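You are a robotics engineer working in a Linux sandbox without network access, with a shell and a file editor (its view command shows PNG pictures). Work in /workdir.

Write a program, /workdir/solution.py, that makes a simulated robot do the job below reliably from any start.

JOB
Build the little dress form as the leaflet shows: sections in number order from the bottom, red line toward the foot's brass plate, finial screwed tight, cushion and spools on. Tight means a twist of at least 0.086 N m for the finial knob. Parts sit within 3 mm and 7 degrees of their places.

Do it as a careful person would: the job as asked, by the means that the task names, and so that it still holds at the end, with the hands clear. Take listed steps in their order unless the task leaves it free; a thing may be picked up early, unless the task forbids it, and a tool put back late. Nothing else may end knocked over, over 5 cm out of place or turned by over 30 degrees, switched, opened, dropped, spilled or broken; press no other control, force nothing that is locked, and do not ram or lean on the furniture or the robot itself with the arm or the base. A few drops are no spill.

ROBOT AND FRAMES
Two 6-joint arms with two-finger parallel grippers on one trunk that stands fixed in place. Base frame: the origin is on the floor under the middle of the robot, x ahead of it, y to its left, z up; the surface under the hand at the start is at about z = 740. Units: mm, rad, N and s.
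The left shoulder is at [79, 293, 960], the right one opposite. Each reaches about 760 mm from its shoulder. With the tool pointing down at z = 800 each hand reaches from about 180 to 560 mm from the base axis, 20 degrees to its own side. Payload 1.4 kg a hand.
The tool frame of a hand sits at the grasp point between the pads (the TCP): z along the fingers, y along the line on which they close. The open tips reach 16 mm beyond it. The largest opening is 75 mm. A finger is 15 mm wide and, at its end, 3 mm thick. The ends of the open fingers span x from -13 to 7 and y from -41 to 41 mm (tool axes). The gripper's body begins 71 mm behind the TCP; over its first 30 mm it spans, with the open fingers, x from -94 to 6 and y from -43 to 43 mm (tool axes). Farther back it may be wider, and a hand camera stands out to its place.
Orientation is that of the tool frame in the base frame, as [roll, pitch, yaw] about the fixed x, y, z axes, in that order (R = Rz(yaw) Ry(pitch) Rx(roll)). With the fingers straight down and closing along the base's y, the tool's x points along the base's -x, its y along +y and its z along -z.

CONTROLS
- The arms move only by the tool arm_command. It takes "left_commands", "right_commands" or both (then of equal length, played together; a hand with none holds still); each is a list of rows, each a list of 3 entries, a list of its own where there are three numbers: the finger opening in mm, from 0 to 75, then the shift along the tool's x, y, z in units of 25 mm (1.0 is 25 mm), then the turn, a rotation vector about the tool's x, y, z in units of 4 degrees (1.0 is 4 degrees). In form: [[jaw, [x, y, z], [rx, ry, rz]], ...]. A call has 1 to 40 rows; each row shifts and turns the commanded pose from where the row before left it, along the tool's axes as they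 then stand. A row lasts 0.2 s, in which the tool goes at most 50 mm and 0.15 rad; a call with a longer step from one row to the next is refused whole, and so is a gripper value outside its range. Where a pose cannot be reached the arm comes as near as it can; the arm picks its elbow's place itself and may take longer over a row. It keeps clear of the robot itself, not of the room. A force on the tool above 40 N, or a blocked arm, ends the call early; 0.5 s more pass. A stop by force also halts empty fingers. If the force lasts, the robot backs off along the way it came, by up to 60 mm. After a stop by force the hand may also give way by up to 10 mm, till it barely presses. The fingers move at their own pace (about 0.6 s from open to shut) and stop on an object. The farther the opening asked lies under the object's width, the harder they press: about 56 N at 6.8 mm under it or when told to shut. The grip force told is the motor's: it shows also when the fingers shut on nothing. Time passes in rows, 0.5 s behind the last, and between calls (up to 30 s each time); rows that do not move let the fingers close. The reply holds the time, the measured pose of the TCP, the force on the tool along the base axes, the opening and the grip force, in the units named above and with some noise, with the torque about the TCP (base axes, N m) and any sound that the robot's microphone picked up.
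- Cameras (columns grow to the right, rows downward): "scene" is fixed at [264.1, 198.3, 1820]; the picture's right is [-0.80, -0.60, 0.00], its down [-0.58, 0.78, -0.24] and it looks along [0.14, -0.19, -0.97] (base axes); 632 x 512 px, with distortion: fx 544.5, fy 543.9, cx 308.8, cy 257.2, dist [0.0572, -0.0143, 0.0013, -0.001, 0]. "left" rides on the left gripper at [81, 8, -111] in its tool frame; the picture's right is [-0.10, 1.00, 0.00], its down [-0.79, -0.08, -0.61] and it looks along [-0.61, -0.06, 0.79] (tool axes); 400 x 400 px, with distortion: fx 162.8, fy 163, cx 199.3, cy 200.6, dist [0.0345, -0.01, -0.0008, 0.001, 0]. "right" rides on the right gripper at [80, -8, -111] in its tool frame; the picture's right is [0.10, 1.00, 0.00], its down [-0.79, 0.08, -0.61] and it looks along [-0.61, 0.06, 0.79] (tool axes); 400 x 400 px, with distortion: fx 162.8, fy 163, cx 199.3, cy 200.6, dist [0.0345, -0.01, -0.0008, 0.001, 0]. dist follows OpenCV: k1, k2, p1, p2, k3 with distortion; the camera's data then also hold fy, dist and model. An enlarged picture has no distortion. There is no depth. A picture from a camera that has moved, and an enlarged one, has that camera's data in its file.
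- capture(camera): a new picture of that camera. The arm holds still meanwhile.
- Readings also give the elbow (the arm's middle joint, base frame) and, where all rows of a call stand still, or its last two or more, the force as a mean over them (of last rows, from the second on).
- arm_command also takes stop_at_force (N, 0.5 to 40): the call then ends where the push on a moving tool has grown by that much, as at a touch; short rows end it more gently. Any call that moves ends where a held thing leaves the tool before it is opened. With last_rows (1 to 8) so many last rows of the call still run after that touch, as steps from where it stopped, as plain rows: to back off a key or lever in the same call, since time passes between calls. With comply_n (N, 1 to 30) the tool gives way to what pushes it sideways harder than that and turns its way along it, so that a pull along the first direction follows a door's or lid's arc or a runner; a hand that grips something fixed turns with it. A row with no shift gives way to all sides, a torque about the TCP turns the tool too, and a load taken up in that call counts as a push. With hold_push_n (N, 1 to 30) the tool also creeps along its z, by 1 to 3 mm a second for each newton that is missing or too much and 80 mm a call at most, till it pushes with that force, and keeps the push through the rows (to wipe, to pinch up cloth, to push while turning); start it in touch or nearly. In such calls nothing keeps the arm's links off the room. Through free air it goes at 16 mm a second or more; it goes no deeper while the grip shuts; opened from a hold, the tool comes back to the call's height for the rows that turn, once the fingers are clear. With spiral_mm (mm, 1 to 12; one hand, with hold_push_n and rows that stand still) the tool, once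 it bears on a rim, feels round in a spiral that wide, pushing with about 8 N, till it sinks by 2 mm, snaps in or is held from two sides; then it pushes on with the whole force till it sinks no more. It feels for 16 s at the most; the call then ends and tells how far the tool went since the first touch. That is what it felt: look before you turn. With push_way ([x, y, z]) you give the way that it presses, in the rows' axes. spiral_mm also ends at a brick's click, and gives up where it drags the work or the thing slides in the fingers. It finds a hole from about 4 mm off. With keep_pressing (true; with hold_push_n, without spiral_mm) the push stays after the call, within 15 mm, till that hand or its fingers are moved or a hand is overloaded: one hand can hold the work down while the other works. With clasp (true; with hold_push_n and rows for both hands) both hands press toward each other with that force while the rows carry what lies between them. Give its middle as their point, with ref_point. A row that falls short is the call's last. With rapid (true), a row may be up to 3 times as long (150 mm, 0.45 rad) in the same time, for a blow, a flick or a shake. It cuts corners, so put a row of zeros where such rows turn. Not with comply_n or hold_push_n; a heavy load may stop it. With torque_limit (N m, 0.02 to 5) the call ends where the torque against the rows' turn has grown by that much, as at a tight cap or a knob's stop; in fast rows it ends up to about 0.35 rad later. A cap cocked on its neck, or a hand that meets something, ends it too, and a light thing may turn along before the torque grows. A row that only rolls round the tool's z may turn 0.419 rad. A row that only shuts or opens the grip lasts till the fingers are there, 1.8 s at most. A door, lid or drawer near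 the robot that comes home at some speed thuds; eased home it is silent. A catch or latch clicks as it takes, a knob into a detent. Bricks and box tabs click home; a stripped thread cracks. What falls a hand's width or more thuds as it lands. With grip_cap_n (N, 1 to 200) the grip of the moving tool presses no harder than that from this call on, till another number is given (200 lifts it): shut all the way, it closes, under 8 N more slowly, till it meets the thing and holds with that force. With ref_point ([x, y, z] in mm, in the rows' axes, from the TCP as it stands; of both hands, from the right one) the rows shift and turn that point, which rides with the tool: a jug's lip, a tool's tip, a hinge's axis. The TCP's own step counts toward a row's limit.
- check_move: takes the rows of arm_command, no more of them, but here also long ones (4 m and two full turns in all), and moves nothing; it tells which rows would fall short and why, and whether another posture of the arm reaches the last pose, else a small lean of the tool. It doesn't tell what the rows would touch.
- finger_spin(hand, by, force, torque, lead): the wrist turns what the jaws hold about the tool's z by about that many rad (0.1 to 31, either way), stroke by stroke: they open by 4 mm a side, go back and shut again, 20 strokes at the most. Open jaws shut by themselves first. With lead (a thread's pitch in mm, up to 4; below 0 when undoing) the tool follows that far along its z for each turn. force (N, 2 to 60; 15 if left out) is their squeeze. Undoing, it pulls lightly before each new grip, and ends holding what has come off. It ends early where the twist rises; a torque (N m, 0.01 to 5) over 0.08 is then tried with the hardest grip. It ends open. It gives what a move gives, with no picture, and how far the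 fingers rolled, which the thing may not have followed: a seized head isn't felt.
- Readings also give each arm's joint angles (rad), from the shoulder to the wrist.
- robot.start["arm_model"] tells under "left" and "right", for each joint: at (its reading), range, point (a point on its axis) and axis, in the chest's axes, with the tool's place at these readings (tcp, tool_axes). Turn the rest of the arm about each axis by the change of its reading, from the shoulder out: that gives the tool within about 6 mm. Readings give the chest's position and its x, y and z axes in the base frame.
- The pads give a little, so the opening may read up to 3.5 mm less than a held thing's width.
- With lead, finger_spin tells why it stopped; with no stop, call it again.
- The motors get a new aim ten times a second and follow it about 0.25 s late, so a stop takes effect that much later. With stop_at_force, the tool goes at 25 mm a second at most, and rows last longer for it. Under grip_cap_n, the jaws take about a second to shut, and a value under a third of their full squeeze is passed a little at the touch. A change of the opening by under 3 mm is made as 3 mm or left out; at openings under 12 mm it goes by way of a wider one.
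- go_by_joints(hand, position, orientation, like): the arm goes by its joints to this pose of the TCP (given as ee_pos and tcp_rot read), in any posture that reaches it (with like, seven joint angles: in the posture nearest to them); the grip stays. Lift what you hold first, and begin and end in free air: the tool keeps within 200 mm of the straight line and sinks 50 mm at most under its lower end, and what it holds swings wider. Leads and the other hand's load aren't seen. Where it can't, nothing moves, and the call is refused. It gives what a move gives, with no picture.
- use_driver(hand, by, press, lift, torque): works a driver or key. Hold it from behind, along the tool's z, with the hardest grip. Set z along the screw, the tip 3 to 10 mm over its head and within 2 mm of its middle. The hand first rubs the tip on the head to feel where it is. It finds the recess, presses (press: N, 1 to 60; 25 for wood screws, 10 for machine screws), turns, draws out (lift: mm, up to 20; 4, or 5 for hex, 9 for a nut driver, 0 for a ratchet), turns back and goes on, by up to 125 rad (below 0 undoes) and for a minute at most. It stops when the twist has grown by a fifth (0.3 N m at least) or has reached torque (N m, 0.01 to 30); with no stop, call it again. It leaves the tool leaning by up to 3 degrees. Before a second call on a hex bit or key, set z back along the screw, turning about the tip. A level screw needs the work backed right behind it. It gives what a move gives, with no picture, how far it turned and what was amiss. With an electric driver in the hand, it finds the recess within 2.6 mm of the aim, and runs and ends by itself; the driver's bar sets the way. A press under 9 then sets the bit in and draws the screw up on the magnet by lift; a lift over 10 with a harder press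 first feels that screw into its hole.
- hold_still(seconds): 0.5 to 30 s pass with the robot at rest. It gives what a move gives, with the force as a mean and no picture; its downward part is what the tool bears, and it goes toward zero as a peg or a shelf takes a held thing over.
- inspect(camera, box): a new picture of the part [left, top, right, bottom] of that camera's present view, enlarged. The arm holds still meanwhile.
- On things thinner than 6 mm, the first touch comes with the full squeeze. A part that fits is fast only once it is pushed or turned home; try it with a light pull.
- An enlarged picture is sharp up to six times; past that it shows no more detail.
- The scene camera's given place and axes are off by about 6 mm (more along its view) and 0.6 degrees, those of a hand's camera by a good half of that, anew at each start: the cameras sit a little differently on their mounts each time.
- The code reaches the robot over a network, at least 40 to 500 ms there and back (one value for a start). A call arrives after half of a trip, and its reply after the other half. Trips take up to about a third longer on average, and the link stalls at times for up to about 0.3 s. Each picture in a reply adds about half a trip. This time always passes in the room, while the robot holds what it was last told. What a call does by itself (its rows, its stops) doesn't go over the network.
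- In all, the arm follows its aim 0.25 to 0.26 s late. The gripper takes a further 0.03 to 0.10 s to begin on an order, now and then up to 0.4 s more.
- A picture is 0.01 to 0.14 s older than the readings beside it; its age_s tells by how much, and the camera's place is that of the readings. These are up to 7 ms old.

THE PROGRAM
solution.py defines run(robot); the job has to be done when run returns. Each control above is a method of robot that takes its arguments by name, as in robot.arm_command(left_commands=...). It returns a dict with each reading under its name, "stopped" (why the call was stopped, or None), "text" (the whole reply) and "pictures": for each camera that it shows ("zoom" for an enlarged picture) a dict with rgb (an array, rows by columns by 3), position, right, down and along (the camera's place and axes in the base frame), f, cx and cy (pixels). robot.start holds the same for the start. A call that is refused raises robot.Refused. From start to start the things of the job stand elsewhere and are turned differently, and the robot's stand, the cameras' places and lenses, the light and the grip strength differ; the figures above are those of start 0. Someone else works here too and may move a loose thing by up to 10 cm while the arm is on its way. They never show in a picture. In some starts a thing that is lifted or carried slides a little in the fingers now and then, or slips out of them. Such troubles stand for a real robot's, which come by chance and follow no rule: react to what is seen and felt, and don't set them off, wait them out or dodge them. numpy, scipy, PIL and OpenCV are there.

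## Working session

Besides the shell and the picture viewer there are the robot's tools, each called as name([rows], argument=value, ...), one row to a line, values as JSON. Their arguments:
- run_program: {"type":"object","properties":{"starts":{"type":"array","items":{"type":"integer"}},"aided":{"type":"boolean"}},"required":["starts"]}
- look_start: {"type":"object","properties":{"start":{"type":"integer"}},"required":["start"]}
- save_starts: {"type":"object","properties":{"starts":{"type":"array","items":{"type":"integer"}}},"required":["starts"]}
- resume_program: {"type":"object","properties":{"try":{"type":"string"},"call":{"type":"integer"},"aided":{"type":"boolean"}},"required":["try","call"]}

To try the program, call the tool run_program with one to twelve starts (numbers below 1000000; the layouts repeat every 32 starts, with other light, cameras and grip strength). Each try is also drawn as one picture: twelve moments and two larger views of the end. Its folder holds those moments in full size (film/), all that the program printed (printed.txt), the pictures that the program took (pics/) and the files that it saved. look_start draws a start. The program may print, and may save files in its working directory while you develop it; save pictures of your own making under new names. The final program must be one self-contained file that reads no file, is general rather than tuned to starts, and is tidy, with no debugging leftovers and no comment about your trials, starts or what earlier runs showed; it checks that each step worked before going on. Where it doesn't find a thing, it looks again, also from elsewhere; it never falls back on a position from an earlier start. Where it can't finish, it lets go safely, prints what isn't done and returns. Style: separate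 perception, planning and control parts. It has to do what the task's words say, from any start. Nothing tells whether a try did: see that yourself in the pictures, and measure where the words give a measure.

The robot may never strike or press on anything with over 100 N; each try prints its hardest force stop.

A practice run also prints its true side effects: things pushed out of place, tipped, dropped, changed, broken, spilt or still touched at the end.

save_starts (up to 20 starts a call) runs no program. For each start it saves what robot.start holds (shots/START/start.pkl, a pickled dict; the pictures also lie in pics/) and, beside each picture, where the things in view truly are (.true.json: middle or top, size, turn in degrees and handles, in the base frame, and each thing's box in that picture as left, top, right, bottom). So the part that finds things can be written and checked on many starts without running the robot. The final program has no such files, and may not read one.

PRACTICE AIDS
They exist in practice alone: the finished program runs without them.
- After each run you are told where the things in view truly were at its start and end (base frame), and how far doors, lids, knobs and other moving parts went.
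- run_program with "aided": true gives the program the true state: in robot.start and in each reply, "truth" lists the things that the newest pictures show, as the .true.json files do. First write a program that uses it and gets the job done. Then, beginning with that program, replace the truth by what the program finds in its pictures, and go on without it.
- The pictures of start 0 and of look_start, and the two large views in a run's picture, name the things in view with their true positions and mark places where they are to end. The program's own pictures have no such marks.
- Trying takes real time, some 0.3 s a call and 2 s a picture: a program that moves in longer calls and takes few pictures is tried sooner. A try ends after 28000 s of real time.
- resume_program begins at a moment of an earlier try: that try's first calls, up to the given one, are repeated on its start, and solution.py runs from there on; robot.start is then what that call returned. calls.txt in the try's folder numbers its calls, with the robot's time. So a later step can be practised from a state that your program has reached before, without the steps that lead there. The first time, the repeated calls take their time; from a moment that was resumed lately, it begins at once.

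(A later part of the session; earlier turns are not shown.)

```bash
cd /workdir; cat src/i_building.py src/j_job.py
```

```text
from h_handling import *

# ======================================================================================================
# Skills: fitting parts and tightening the finial
# ======================================================================================================

# How far the top of the form may shift and turn while the finial is turned, and the finial against that top.
SWAYING, ON_STUD = np.array([1.0, 1.0, 0.3, 0.004, 0.004, 0.08]), np.array([0.5, 0.5, 0.6, 0.015, 0.015, 0.01])
# How hard a part is pressed home.
PUSH = 3.0
# How high the finial stands over its seat when its thread begins to take.
THREAD = 6.0
# Turning the finial twists the form: first by the play of its joints, then like a spring of about 0.6 N m a rad.
PLAY_TWIST, TIGHT_TWIST, MOST_TWIST = 0.27, 0.5, 0.57
# What the wrist must feel beyond the free running of the finial, in N m: well over the 0.086 that count as tight.
TIGHT_TORQUE = 0.12
# Swings of the form's top that leave each joint in the middle of its play.
SWAYS = (0.22, -0.18, 0.14, -0.1, 0.06, -0.03, 0.0)


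def support_of(name):
    return "foot" if name in ORDER[1:5] else "shoulder" if name == "finial" else ORDER[ORDER.index(name) - 1]


class Building(Handling):
    """Puts held parts on the form by sight, and works the finial."""

    def seat_of(self, name):
        """The pose in which a part sits on the one under it; of alike ones, that nearest to its present turn."""
        under = support_of(name)
        seat = self.belief.where(under) @ inv(PLACES[under][0]) @ PLACES[name][0]
        step = 1e-3 if name in ROUND else math.pi / 2 if name == "pole" else math.tau
        if under == "pole":
            quarters = round(heading(inv(seat) @ self.belief.where("foot")) / (math.pi / 2))
            seat = seat @ pose(rz(quarters * math.pi / 2))
        return seat @ pose(rz(step * round(heading(inv(seat) @ self.belief.where(name)) / step)))

    def offset(self, name):
        """The twist from a part's seat to where it is."""
        return twist(inv(self.seat_of(name)) @ self.belief.where(name))

    def over_seat(self, name, height, turn=0.0):
        """The tool pose that holds a part at a height over its seat."""
        return self.seat_of(name) @ pose(rz(turn), UP * height) @ inv(self.belief.poses[name])

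    def watch(self, side, name, spread=ON_FORM / 2, both=False):
        """Measures a part and, if it shows, the one under it, which may have moved by a spread."""
        eye, under = self.eyes[side], support_of(name)
        points = [carry(T, SHAPES[name].vertices) for T in (self.belief.where(name), self.seat_of(name))]
        if under != "foot":
            vertices = SHAPES[under].vertices
            points.append(carry(self.belief.where(under), vertices[vertices[:, 2] > SHAPES[under].height - 48]))
        view = eye.zoom(np.vstack(points), 25 if under == "foot" else 8)
        if not any(eye.measure(view, name, 0.4, IN_HAND * scale) for scale in (0.33, 1, 3, 7)):
            raise Setback(f"the {name} doesn't show where it should")
        if not any(eye.measure(view, under, 0.4, spread * scale) for scale in ((1, 3, 8) if both else (1,))) and both:
            raise Setback(f"the {under} doesn't show where it should")

    def align(self, side, name, height):
        """Brings a held part to a height right over its seat."""
        for _ in range(4):
            self.arms[side].ease(self.over_seat(name, height))
            self.watch(side, name)
            note("align", self.offset(name) * [1, 1, 1, 57, 57, 57])
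            if norm(self.offset(name)[:2]) < 1.1:
                break

    def lower(self, side, name, floor):
        """Wiggles a part in at its entry, and on down to a height over its seat."""
        arm, entry = self.arms[side], PLACES[name][1]
        height, stuck = self.offset(name)[2], 0
        while height > floor + 0.8 and stuck < 2:
            aim = floor - 0.5 if height < entry - 5 else max(entry - 2.5, floor - 0.5)
            heights = np.linspace(height, aim, int(abs(height - aim) / 2.2) + 2)[1:]
            arm.wiggle([self.over_seat(name, h) for h in heights], PUSH)
            stuck += self.offset(name)[2] > height - 1.5
            height = self.offset(name)[2]
            note("down", aim, self.offset(name)[:3], "force", arm.force)
        arm.relax()

    def fit(self, move):
        """Puts the held part on the form. The finial is only started on its thread."""
        name, side = move.name, move.side
        arm, belief, entry = self.arms[side], self.belief, PLACES[name][1]
        floor = THREAD * (name == "finial")
        self.hover(side, move.target @ inv(belief.poses[name]), entry + 26, entry + 18, entry + 12)
        self.check_load(side)
        self.watch(side, name, ON_FORM * 2, both=True)
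        for _ in range(3):
            self.align(side, name, entry + 6)
            self.lower(side, name, floor)
            if name == "finial":
                arm.trace([self.over_seat(name, floor - 2, -0.1 * (k + 1)) for k in range(10)])
            self.watch(side, name)
            note("seated", self.offset(name) * [1, 1, 1, 57, 57, 57])
            if self.offset(name)[2] < max(entry - 4, floor + 0.8):
                break
            if name == "finial":
                arm.trace([self.over_seat(name, entry + 2, 0.1 * (k + 1)) for k in range(10)])
            arm.glide(self.over_seat(name, entry + 8), 25)
        else:
            raise Setback(f"the {name} won't go on")
        seat = self.seat_of(name) @ shift(0, 0, floor)
        self.let_go(side)
        belief.put_on(name, support_of(name), seat, ON_FORM * 2)
        self.rise(side, 28)
        if not self.seated(side, name):
            raise Setback(f"the {name} doesn't sit right")

    def seated(self, side, name):
        self.watch(side, name)
        offset = self.offset(name) - [0, 0, THREAD * (name == "finial"), 0, 0, 0]
        note("left", offset * [1, 1, 1, 57, 57, 57])
        return norm(offset[:2]) < 2.5 and abs(offset[2]) < 2.0 and norm(offset[3:]) < 0.1

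    def lose(self, name):
        """A part that slips out right over its seat may well have dropped onto it."""
        if self.belief.on_foot(name) and support_of(name) in self.built and norm(self.offset(name)[:2]) < 6:
            self.belief.put_on(name, support_of(name), self.seat_of(name) @ shift(0, 0, 2), IN_HAND * 2)
        else:
            self.belief.forget(name)

    def form_twist(self, side):
        """Looks at the top of the form; gives how far it is twisted clockwise against the foot."""
        eye, height = self.eyes[side], np.clip(self.offset("finial")[2], 0, THREAD + 1)
        view = eye.zoom(np.vstack([carry(self.belief.where(name), SHAPES[name].vertices)
                                   for name in ("shoulder", "finial")]), 8)
        if not any(eye.measure(view, "shoulder", 0.4, SWAYING * scale) for scale in (1, [3] * 3 + [1] * 3, 6)):
            raise Setback("the shoulder doesn't show where it should")
        self.belief.put_on("finial", "shoulder", self.seat_of("finial") @ shift(0, 0, height), ON_STUD)
        if not any(eye.measure(view, "finial", 0.35, ON_STUD * scale) for scale in (0, [2, 2, 5, 1, 1, 0])):
            raise Setback("the finial doesn't show where it should")
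        turned = -heading(inv(self.belief.where("foot")) @ self.belief.where("shoulder"))
        note("twist", math.degrees(turned), "height", self.offset("finial")[2], self.arms[side].force, float(self.arms[side].torque[2]))
        return turned

    def round_finial(self, strokes, azimuth):
        """The pose of a hand that is to grip the finial from an azimuth."""
        return pose(rz(azimuth), self.belief.where("finial")[:3, 3]) @ strokes.grasp.hand

    def come_to_finial(self):
        """Brings an open hand round the finial; gives the strokes that it can make there."""
        plans = [self.planner.plan_strokes(side) for side in sorted(SIDES, key=lambda side: side != self.busy)]
        strokes = next((plan for plan in plans if plan), None)
        if strokes is None:
            raise Setback("no hand can turn the finial")
        side, middle = strokes.side, (strokes.first + strokes.last) / 2
        self.arms[side].jaw = strokes.grasp.opening
        self.hover(side, self.round_finial(strokes, middle), 28, 20, 10)
        self.form_twist(side)
        self.arms[side].glide(self.round_finial(strokes, middle))
        return strokes, middle

    def grip_finial(self, strokes, now, azimuth):
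        """Swings the open hand round the finial to an azimuth and grips. Gives its pose against the form's axis."""
        side, arm = strokes.side, self.arms[strokes.side]
        if abs(azimuth - now) > 0.01:
            arm.trace([self.round_finial(strokes, a) for a in np.linspace(now, azimuth, 13)[1:]], 200)
        for _ in range(3):
            self.form_twist(side)
            T = self.round_finial(strokes, azimuth)
            note("knob", arm.miss(T))
            if norm(arm.miss(T) / [2.5, 2.5, 1.5]) < 1:
                break
            arm.ease(T)
        hand = inv(pose(rz(azimuth), self.belief.where("finial")[:3, 3])) @ self.belief.hand(side)
        hand[1, 3] = 0
        arm.shut(FULL_GRIP)
        if abs(arm.gap - strokes.grasp.width + 1) > 3:
            raise Setback("the fingers didn't close on the finial")
        return hand

    def turn_finial(self, side, hand, start, end, share):
        """Carries the gripped finial round the form's axis between two azimuths; gives the form's twist.

        The top of the form is expected to turn along by a share of that.
        """
        centre = [*self.belief.where("foot")[:2, 3], self.belief.where("finial")[2, 3] - 0.3]
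        azimuths = np.linspace(start, end, int(abs(end - start) / 0.1) + 2)[1:]
        self.arms[side].trace([pose(rz(azimuth), centre) @ hand for azimuth in azimuths], torque_limit=0.3)
        self.belief.poses["shoulder"] = self.belief.poses["shoulder"] @ pose(rz(share * (end - start)))
        return self.form_twist(side)

    def stroke(self, strokes, hand, step, running):
        """Turns the gripped finial in steps till the stroke ends or it is tight, then lets the form unwind.

        Gives the hand's azimuth and whether the finial is tight. Adds to the torques felt while it runs free.
        """
        side, azimuth, turned, tight = strokes.side, strokes.first, 0.0, False
        while azimuth > strokes.last + 0.01 and not tight:
            loaded = turned > PLAY_TWIST + 0.04
            start, azimuth = azimuth, max(azimuth - (0.12 if loaded else step), strokes.last)
            turned = self.turn_finial(side, hand, start, azimuth, 0.4 * loaded)
            torque = self.arms[side].torque[2]
            if turned < PLAY_TWIST + 0.04:
                running.append(torque)
            tight = turned > (TIGHT_TWIST if torque - np.median(running or [0.05]) > TIGHT_TORQUE else MOST_TWIST)
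        if turned > PLAY_TWIST + 0.04:
            note("LOADED", math.degrees(turned), float(torque), float(np.median(running or [0.05])), tight)
            start, azimuth = azimuth, min(azimuth + turned - PLAY_TWIST, strokes.first)
            self.turn_finial(side, hand, start, azimuth, 1.0)
        return azimuth, tight

    def tighten(self):
        """Screws the finial down stroke by stroke, with care in the first strokes and near its seat."""
        strokes, azimuth = self.come_to_finial()
        side, heights, running, tight = strokes.side, [], [], False
        while not tight:
            hand = self.grip_finial(strokes, azimuth, strokes.first)
            heights.append(self.offset("finial")[2])
            if len(heights) > 10 and heights[-11] - heights[-1] < 0.5:
                raise Setback("the finial doesn't go down")
            step = 0.2 if heights[-1] < 0.45 else 0.45 if len(heights) < 2 or heights[-1] < 0.9 else math.pi
            azimuth, tight = self.stroke(strokes, hand, step, running)
            self.arms[side].open(strokes.grasp.opening)
        self.form_twist(side)
        self.rise(side, 28)
        if self.offset("finial")[2] > 1.5:
            raise Setback("the finial jams above its seat")

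    def straighten(self):
        """Sways the form by its tight finial less and less, till its top is in line with the foot."""
        strokes, azimuth = self.come_to_finial()
        side, hand = strokes.side, self.grip_finial(strokes, azimuth, azimuth)
        turned = self.form_twist(side)
        for count, wanted in enumerate(SWAYS + (0.0,) * 3):
            if count < len(SWAYS) or abs(turned) > 0.025:
                start, azimuth = azimuth, float(np.clip(azimuth + turned + wanted, strokes.last, strokes.first))
                turned = self.turn_finial(side, hand, start, azimuth, 1.0)
        self.arms[side].open(strokes.grasp.opening)
        self.rise(side, 28)
        return strokes

    def review(self, strokes):
        """Looks over the whole form from a step back; gives each part's twist from its place on the foot."""
        side, belief, eye = strokes.side, self.belief, self.eyes[strokes.side]
        middle = (strokes.first + strokes.last) / 2
        self.hover(side, shift(*rz(middle) @ [-70, 0, 0]) @ self.round_finial(strokes, middle), 0, -20)
        for name in ORDER[ORDER.index("hem board"):ORDER.index("shoulder")]:
            belief.put_on(name, "foot", belief.where("foot") @ PLACES[name][0], SWAYING)
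        offsets = {}
        for names in (ORDER[:5], ORDER[5:]):
            view = eye.zoom(np.vstack([carry(belief.where(name), SHAPES[name].vertices) for name in names]), 8)
            for name in names:
                if eye.measure(view, name, 0.35, ON_FORM):
                    offsets[name] = twist(inv(belief.where("foot") @ PLACES[name][0]) @ belief.where(name))
                    note("review", name, offsets[name] * [1, 1, 1, 57, 57, 57])
        return offsets
from i_building import *

# ======================================================================================================
# The job
# ======================================================================================================

MOST_TRIES = 8


class Job(Building):
    """Decides from the state of the work what comes next, and tries again after a setback."""

    def __init__(self, robot):
        super().__init__(robot)
        self.handy, self.tight, self.straight = set(), False, False
        self.tries, self.moves = collections.Counter(), collections.defaultdict(list)

    def plan(self, name, way, ghosts=(), away_from=None):
        return self.planner.plan(name, way, ghosts, self.moves[name], away_from)

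    def begin(self, move):
        """Should the move fail, its grasp is less likely to be chosen again."""
        self.moves[move.name].append(move)
        self.approach(move)

    def shift_part(self, move):
        self.begin(move)
        if move.way == "slide":
            self.slide(move)
        else:
            self.pick(move)
            self.set_down(move.side, move.target)
        self.moves[move.name].clear()

    def stage(self, name):
        """Stands a part on a handier spot of the table, or else moves a neighbour that hems it in."""
        for part in [name] + [other for other in self.planner.neighbours(name) if other not in self.built]:
            moves = [self.plan(part, way, away_from=None if part == name else name) for way in ("lift", "slide")]
            if any(moves):
                return self.shift_part(min(filter(None, moves), key=lambda move: move.cost))
        raise Setback(f"no hand can take the {name}")

    def place_foot(self, name):
        """Stands the foot where both hands reach the top of the form, with its plate toward the robot if that works."""
        move = self.plan(name, "fit")
        if move is None:
            return self.stage(name)
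        self.shift_part(move)
        if math.sin(heading(move.target)) < 0 or self.tries["place_foot", name] > 1:
            self.built.append(name)

    def make_handy(self, name):
        """Sees to it that a part can be taken for building once the form has grown to its place."""
        if self.tries["make_handy", name] > 3 or self.plan(name, "fit", ORDER[1:ORDER.index(name)]):
            self.handy.add(name)
        else:
            self.stage(name)

    def add(self, name):
        move = self.plan(name, "fit")
        if move is None:
            return self.stage(name)
        self.begin(move)
        if not (self.belief.on_foot(name) and self.seated(move.side, name)):
            self.pick(move)
            self.fit(move)
        self.built.append(name)

    def find(self, name):
        """A bare foot that has been moved is stood on its site again."""
        if self.built == [name]:
            self.built.clear()
        self.search()

    def fasten(self, name):
        self.tighten()
        self.tight = True

    def finish(self, name):
        offsets = self.review(self.straighten())
        turns = [abs(offset[5]) for part, offset in offsets.items() if part in SECTIONS + ["hem board", "shoulder"]]
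        if len(turns) < 5 or ndimage.median_filter(turns, 3, mode="mirror").max() > 0.08:
            raise Setback("the form isn't seen to be straight")
        self.straight = True

    def next_step(self):
        """The next thing to do and the part that it is about, or None when all is done."""
        left = [name for name in ORDER if name not in self.built]
        missing = [name for name in ORDER if name not in self.belief.poses]
        if missing:
            return self.find, missing[0]
        fallen = [name for name in left if self.belief.fallen(name)]
        if fallen:
            return self.stage, fallen[0]
        if "foot" in left:
            blocking = [name for name in left[1:] if self.planner.in_the_way(name)]
            return (self.stage, blocking[0]) if blocking else (self.place_foot, "foot")
        self.planner.site = self.belief.where("foot").copy()
        awkward = [name for name in left if name not in self.handy]
        if awkward:
            return self.make_handy, min(awkward, key=lambda name: self.belief.where(name)[0, 3])
        if left:
            return self.add, left[0]
        if not self.tight:
            return self.fasten, "finial"
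        return None if self.straight else (self.finish, "finial")

    def attempt(self, action, *arguments):
        try:
            action(*arguments)
        except (Setback, ValueError, LookupError) as setback:
            print("Setback:", setback)
            note("SETBACK", str(setback) if isinstance(setback, Setback) else "CRASH " + __import__("traceback").format_exc())
            return False
        return True

    def work(self):
        while step := self.next_step():
            key = step[0].__name__, step[1]
            self.tries[key] += 1
            note("=====", *key)
            if self.tries[key] > MOST_TRIES:
                break
            if not self.attempt(*step) and not any(self.attempt(self.recover) for _ in range(4)):
                break
        if self.busy and self.load(self.busy):
            self.attempt(self.unload, self.busy)

    def report(self):
        left = [name for name in ORDER if name not in self.built]
        undone = (f"not on the form: {', '.join(left)}" if left else "the finial isn't tight" if not self.tight
                  else None if self.straight else "the form isn't seen to be straight")
        print(f"Not finished: {undone}." if undone else "The dress form is built and its finial is tight.")


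def run(robot):
    job = Job(robot)
    if job.attempt(job.survey):
        job.work()
        job.attempt(job.park)
    job.report()
```

```bash
cd /workdir; cat src/z_dev.py tmp/main_all.py tmp/main_drop.py tmp/build.py tmp/t9.py tmp/replay.py; cat tmp/stats.py
```

```text
from j_job import *
import os, pickle, time, traceback, glob
np.set_printoptions(precision=1, suppress=True, linewidth=200)
class Dev:
    """recording wrapper (development only)"""
    def __init__(s, robot):
        s.robot = robot; s.start = robot.start; s.Refused = robot.Refused; s.log = []; s.n = 0; s.pic = 0; s.truth = {}; s.t = 0
        s.keep(robot.start, 'start', {})
        s.resumed = robot.start.get('time', 1) > 0.5
        if s.resumed: s.start = pickle.load(open('/workdir/shots/0/start.pkl', 'rb'))
    def keep(s, r, name, k):
        if 'time' in r: s.t = r['time']
        if r.get('truth'):
            sp = 0
            for t in r['truth']:
                key = t['name']
                if 'spool' in key: key += str(sp); sp += 1
                s.truth[key] = t
            s.last_truth = r['truth']
        r = dict(r)
        if r.get('pictures'): r['pictures'] = {c: {**p, 'rgb': None} for c, p in r['pictures'].items()}
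        s.log.append((name, k, r))
    def __getattr__(s, name):
        if name.startswith('__'): raise AttributeError(name)
        def call(**k):
            r = getattr(s.robot, name)(**k); s.n += 1
            if r.get('pictures'): s.pic += 1
            s.keep(r, name, k)
            if r.get('stopped'): note('STOPPED', name, r['stopped'])
            if 'sound' in r.get('text', '').lower() or 'heard' in r.get('text', '').lower(): note('TEXT', r['text'][:900])
            return r
        return call
DEV = {}
def _fmt(w):
    if isinstance(w, Sighting): return 'q=%.2f n=%.0f px=%.2f' % (w.quality, w.support, w.pixel)
    if isinstance(w, float): return '%.2f' % w
    if isinstance(w, list) and w and isinstance(w[0], tuple) and len(w[0]) == 4: return ' | '.join('%s %.2f r%.2f' % (f[1], f[0], f[3]) for f in w[:4])
    return str(w)
def _note(*words):
    r = DEV['robot']
    extra = ''
    if str(words[0]) in ('measure', 'fingers'): extra = ' chi=%.0f' % getattr(DEV['job'].belief, 'surprise', -1)
    print('[c%d p%d t%.0f]' % (r.n, r.pic, r.t), *[_fmt(w) for w in words], extra, file=DEV['out'], flush=True)
    sg = [w for w in words if isinstance(w, Sighting)] + [w[0][2] for w in words if isinstance(w, list) and w and isinstance(w[0], tuple) and len(w[0]) == 4]
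    if sg and hasattr(sg[0], 'outline'):
        o = sg[0].outline; e = o.errors(sg[0].pose)[0]
        DEV.setdefault('marks', []).append((r.pic, words[0], str(words[1])[:12], o.view.project(carry(sg[0].pose, o.points)).astype(np.float16), e.astype(np.float16), o.strength.astype(np.float16)))
def _install():
    import sys
    for m in list(sys.modules.values()):
        if getattr(m, '__file__', '') and '/workdir/src/' in (m.__file__ or '') and hasattr(m, 'note'): m.note = _note
    globals()['note'] = _note
TRUE = {'iron foot': 'foot', 'pin cushion ring': 'cushion', 'turned pole': 'pole', 'hem board': 'hem board', 'hem section': 'section 1', 'hip section': 'section 2', 'seat section': 'section 3', 'belly section': 'section 4', 'waist section': 'section 5', 'rib section': 'section 6', 'bust section': 'section 7', 'shoulder section': 'shoulder', 'neck piece': 'neck', 'finial knob': 'finial'}
def compare(job, truth):
    sp = ['blue spool', 'yellow spool']; rows = []
    for t in truth:
        n = TRUE.get(t['name']) or (sp.pop(0) if 'spool' in t['name'] else None)
        if n is None: continue
        if n not in job.belief.poses: note('MISSING', n, t['centre']); continue
        V = SHAPES[n].vertices; T = job.belief.where(n); c = carry(T, (V.min(0) + V.max(0)) / 2)
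        dy = 0 if n in ROUND else np.degrees(wrap(heading(T) - np.radians(t['yaw'])))
        if n == 'pole': dy = (dy + 45) % 90 - 45
        rows.append((n, c, c - t['centre'], dy))
    if len(rows) > 3:
        A = np.vstack([[[1, 0, -c[1]], [0, 1, c[0]]] for n, c, d, y in rows]); b = np.concatenate([d[:2] for n, c, d, y in rows]); w = np.ones(len(b))
        for _ in range(10): x = np.linalg.lstsq(A * w[:, None], b * w, rcond=None)[0]; w = 1 / np.sqrt(1 + (b - A @ x) ** 2)
        res = (b - A @ x).reshape(-1, 2)
        note('COMPARE gauge', x * [1, 1, 1e3], 'worst %.1f mm' % abs(res).max(), 'yaw %.1f' % max(abs(r[3]) for r in rows), [(r[0], e.round(1).tolist(), round(r[3], 1)) for r, e in zip(rows, res) if abs(e).max() > 1.5 or abs(r[3]) > 3].__repr__())
def run(robot):
    r = Dev(robot); DEV.update(robot=r, out=open(os.environ.get('DEVLOG', 'log.txt'), 'w')); _install(); t0 = time.process_time()
    try:
        job = DEV['job'] = Job(r)
        dev_main(job, r)
    except Exception:
        print(traceback.format_exc().strip().splitlines()[-1]); note('CRASH', traceback.format_exc())
    finally:
        note('cpu', time.process_time() - t0)
        if not os.environ.get('DEVLOG'): pickle.dump(r.log, open('log.pkl', 'wb'))
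        pickle.dump(DEV.get('marks', []), open(os.environ.get('DEVLOG', 'log.txt')[:-4] + '_marks.pkl', 'wb'))
def attach(job, r):
    for o in [job, *job.arms.values(), *job.eyes.values()]: o.robot = r
def save(job, r, tag, index):
    attach(job, None); recs = {s: e.records for s, e in job.eyes.items()}
    for e in job.eyes.values(): e.records = []
    try:
        state = dict(index=index, belief=job.belief.__dict__, arms={s: a.__dict__.copy() for s, a in job.arms.items()}, eyes={s: dict(felts=e.felts, wide=View(e.wide.image[:1, :1], e.wide.focal, e.wide.centre, e.wide.lens).__dict__) for s, e in job.eyes.items()},
                     planner={k: v for k, v in job.planner.__dict__.items() if k != 'belief'}, job={k: v for k, v in job.__dict__.items() if k not in ('belief', 'arms', 'eyes', 'planner', 'robot', 'moves')})
        state['moves'] = {n: [(m.name, m.side, tuple(m.grasp), m.target) for m in v] for n, v in job.moves.items()}
        for a in state['arms'].values(): a.pop('belief'); a.pop('robot')
        pickle.dump(state, open('ck_%04d_%s.pkl' % (r.n, tag.replace(' ', '')), 'wb'))
    finally:
        attach(job, r)
        for s, e in job.eyes.items(): e.records = recs[s]
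def restore(job, f):
    st = pickle.load(open(f, 'rb')); job.belief.__dict__.update(st['belief']); job.__dict__.update(st['job'])
    for s in SIDES: job.arms[s].__dict__.update(st['arms'][s]); job.eyes[s].__dict__.update(st['eyes'][s]); w = st['eyes'][s]['wide']; job.eyes[s].wide = View(np.zeros((400, 400, 3), np.float32), w['focal'], w['centre'], w['lens'])
    for n, v in st.get('moves', {}).items(): job.moves[n] = [Move(a, 'lift', b, Grasp(*g), t, 0) for a, b, g, t in v]
    job.planner = Planner.__new__(Planner); job.planner.__dict__.update(st['planner']); job.planner.belief = job.belief
    return st['index']
def tell(r):
    d = {t['name'][:6]: t for t in getattr(r, 'last_truth', [])}
    s = 'TRUTH ' + ' '.join('%s' % int(d[n]['yaw']) if n in d else '.' for n in ['iron f','turned','hem bo','hem se','hip se','seat s','belly ','waist ','rib se','bust s','should','neck p','finial'])
    if 'finial' in d and 'should' in d: s += ' rel %d ' % ((d['finial']['yaw'] - d['should']['yaw'] + 180) % 360 - 180)
    return s + [[int(v) for v in d[n]['centre']] for n in ('iron f', 'should', 'finial') if n in d].__repr__()
def run_all(job, r):
    def checkpointed():
        step = Job.next_step(job)
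        if step and (step[0].__name__ != 'make_handy' or not job.handy):
            del job.next_step, job.form_twist
            save(job, r, step[0].__name__ + '_' + step[1], 0)
            job.next_step, job.form_twist = checkpointed, twisted
        return step
    def twisted(side):
        t = Job.form_twist(job, side)
        if r.truth: note(tell(r))
        return t
    if r.resumed:
        f = open('/workdir/tmp/resume.txt').read().strip(); restore(job, f); r.n = int(f.split('ck_')[1][:4]); note('RESUMED', f); job.tries.clear()
    else:
        job.survey()
        if r.truth: compare(job, list(r.truth.values()))
    job.next_step, job.form_twist = checkpointed, twisted
    job.work(); job.attempt(job.park); job.report(); note('END', job.built[-1:], job.tight, job.straight)
def dev_main(job, r):
    run_all(job, r)
KEYS = {v: k for k, v in TRUE.items()}
def truth_of(r, name):
    key = KEYS.get(name, 'spool')
    return [(t['centre'], t['yaw'], t['tilt']) for t in r.truth.values() if key in t['name']]
def drop(job, r, name, height, roll, pitch):
    move = job.plan(name, 'lift')
    job.begin(move); job.pick(move); side = move.side; arm = job.arms[side]
    T = move.target @ inv(job.belief.poses[name])
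    job.hover(side, T, height, height / 2)
    now = job.belief.hand(side)
    for k in (1, 0.7, 0.4):
        T = now @ pose(rx(roll * k) @ ry(pitch * k))
        q, m = job.belief.readings_for(side, T)
        if m > 0.05 and job.clearance(side, q) > 10: arm.follow([q], 100); break
    note('DROP', name, lean(job.belief.where(name)), job.belief.where(name)[:3, 3])
    arm.open(75); arm.pause(); job.belief.forget(name); job.moves[name].clear()
def dev_main(job, r):
    job.survey()
    import zlib
    start = int(os.getcwd().split('start')[-1]); rng = np.random.default_rng(start)
    lists = [['pole', 'section 3', 'neck'], ['blue spool', 'shoulder', 'finial'], ['hem board', 'pole', 'yellow spool'], ['finial', 'section 6', 'cushion'], ['shoulder', 'neck', 'section 1'], ['section 5', 'pole', 'finial']]
    def checkpointed():
        step = Job.next_step(job)
        if step[0].__name__ not in ('find', 'stage') or step[0].__name__ == 'stage' and not job.belief.fallen(step[1]): return None
        note('STATE', step[1], truth_of(r, step[1]), step[1] in job.belief.poses and (carry(job.belief.where(step[1]), SHAPES[step[1]].middle), math.degrees(lean(job.belief.where(step[1])))))
        del job.next_step; save(job, r, step[0].__name__ + '_' + step[1], 0); job.next_step = checkpointed
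        return step
    job.next_step = checkpointed
    for name in lists[start % 6]:
        if not job.attempt(drop, job, r, name, rng.uniform(110, 200), rng.uniform(-0.7, 0.7), rng.choice([-0.8, 0.8])): job.attempt(job.recover); continue
        job.attempt(job.recover); job.tries.clear(); job.work()
        note('RESULT', name, truth_of(r, name), name in job.belief.poses and not job.belief.fallen(name))
        if name not in job.belief.poses or job.belief.fallen(name): break
    job.attempt(job.park)
import sys,glob,re
# usage: build.py [dev_main_file]  (no argument: final program)
files=sorted(f for f in glob.glob('/workdir/src/[a-y]_*.py'))
dev=sys.argv[1:] 
parts=[]
for f in files+(['/workdir/src/z_dev.py']+dev if dev else []):
    s=re.sub(r'^from [a-z]_\w+ import \*\n','',open(f).read(),flags=re.M).strip('\n')
    parts.append(s)
s='\n\n\n'.join(parts)+'\n'
if not dev:
    s=s.replace('def note(*words):\n    pass\n\n\n','')
    s=re.sub(r'^ *note\(.*\n','',s,flags=re.M)
open('/workdir/solution.py','w').write(s)
compile(s,'solution.py','exec'); print(len(s.splitlines()),'lines')
import sys; sys.path.insert(0,'/workdir/tmp')
from replay import *
job,r,Z=load(sys.argv[1],int(sys.argv[2]),'/workdir/src',0,False)
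from z_dev import *
np.set_printoptions(precision=2,suppress=True,linewidth=200)
P=job.planner; name=sys.argv[3]; now=job.belief.where(name); print(now[:3,3],now[:3,2]); room=P.room(name)
for side in SIDES:
    T=[t for t in sorted(P.places_leaning(name,side),key=lambda t:t[1]) if lean(t[0])<0.1]
    for g in grasps_when_fallen(name,now):
        H=now@g.hand; c=room.reaches(side,H,g.opening,HOVER)
        if c>3 and abs(g.hand[2,2])<0.6 or 0:
            hr=headroom(g.hand,g.width+12,True)
            if hr>-10: print(side,'tilt %.2f'%math.acos(-H[2,2]),'in part',g.hand[:3,3],'z',g.hand[:3,2],'x',g.hand[:3,0],'c %.1f'%c,'headroom %.1f'%hr,P.best_end(name,side,g.hand,g.width,False,T,room,math.inf)[1])
"""offline replay of a recorded try from a checkpoint:  from replay import *; job,r=load('024/10',380,src)"""
import sys,os,glob,pickle,numpy as np,cv2
class Done(BaseException): pass
class Stub:
    class Refused(Exception): pass
    def __init__(s,d,call,stop=10**9):
        s.L=pickle.load(open(d+'/log.pkl','rb')); s.i=call; s.stop=stop
        s.fs=sorted([f for f in glob.glob(d+'/pics/*.png') if not f.split('/')[-1].startswith('000_')],key=lambda f:int(f.split('/')[-1].split('_')[0]))
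        s.p=sum(1 for n,k,r in s.L[1:call+1] if r.get('pictures'))
        s.start=pickle.load(open('/workdir/shots/0/start.pkl','rb'))
        for c,p in s.L[0][2]['pictures'].items(): s.start['pictures'][c].update({k:v for k,v in p.items() if k!='rgb'})
        s.start.update({k:v for k,v in s.L[0][2].items() if k!='pictures'})
    def __getattr__(s,name):
        if name.startswith('__'): raise AttributeError(name)
        def call(**k):
            s.i+=1
            if s.i>=len(s.L) or s.i>s.stop: raise Done('end')
            n,kk,r=s.L[s.i]
            if n!=name: raise Done('diverged at %d: %s vs %s'%(s.i,n,name))
            if r.get('pictures'):
                for c in r['pictures']: r['pictures'][c]['rgb']=cv2.imread(s.fs[s.p])[:,:,::-1].copy()
                s.p+=1
            return r
        return call
def load(run,call,src='/workdir/src',stop=10**9,quiet=False):
    sys.path.insert(0,src)
    import z_dev as Z
    d='/workdir/runs/'+run.replace('/','_start')
    cks=sorted(f for f in glob.glob(d+'/ck_*') if int(f.split('ck_')[1][:4])<=call)
    n=int(cks[-1].split('ck_')[1][:4]) if cks else 0
    stub=Stub(d,n,stop); r=Z.Dev(stub); r.n=n; r.pic=stub.p
    Z.DEV.update(robot=r,out=open('/dev/null','w') if quiet else sys.stdout)
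    for m in list(sys.modules.values()):
        if (getattr(m,'__file__','') or '').startswith(src) and hasattr(m,'note'): m.note=Z._note
    job=Z.DEV['job']=Z.Job(r)
    if cks: Z.restore(job,cks[-1])
    return job,r,Z
def go(job,survey=False):
    try:
        if survey: job.survey()
        job.work()
    except Done as e: print('DONE',e)
import sys,re,glob,collections
run=sys.argv[1]
C=collections.defaultdict(list)
for d in sorted(glob.glob('/workdir/runs/%s_start*'%run),key=lambda d:int(d.split('start')[1])):
    part=None; cnt={}
    for l in open(d+'/log.txt'):
        m=re.search(r'===== (\w+) (.*?) *$',l)
        if m: part=m.group(2) if m.group(1)=='add' else None; 
        if part:
            c=cnt.setdefault(part,[0,0,0])
            if '] CIRCLE' in l or '] STUCK' in l: c[0]+=1
            if '] seated' in l: c[1]+=1
            if '] align' in l: c[2]+=1
    for p,c in cnt.items(): C[p].append('%d/%d/%d'%tuple(c))
for p,v in C.items(): print('%-13s'%p,' '.join('%-7s'%x for x in v))
```

```bash
cd /workdir; rm -f tmp/sv_*.pkl; python3 tmp/build.py tmp/main_all.py; rm -rf tmp/src_029; cp -r src tmp/src_029
```

```text
2462 lines
```

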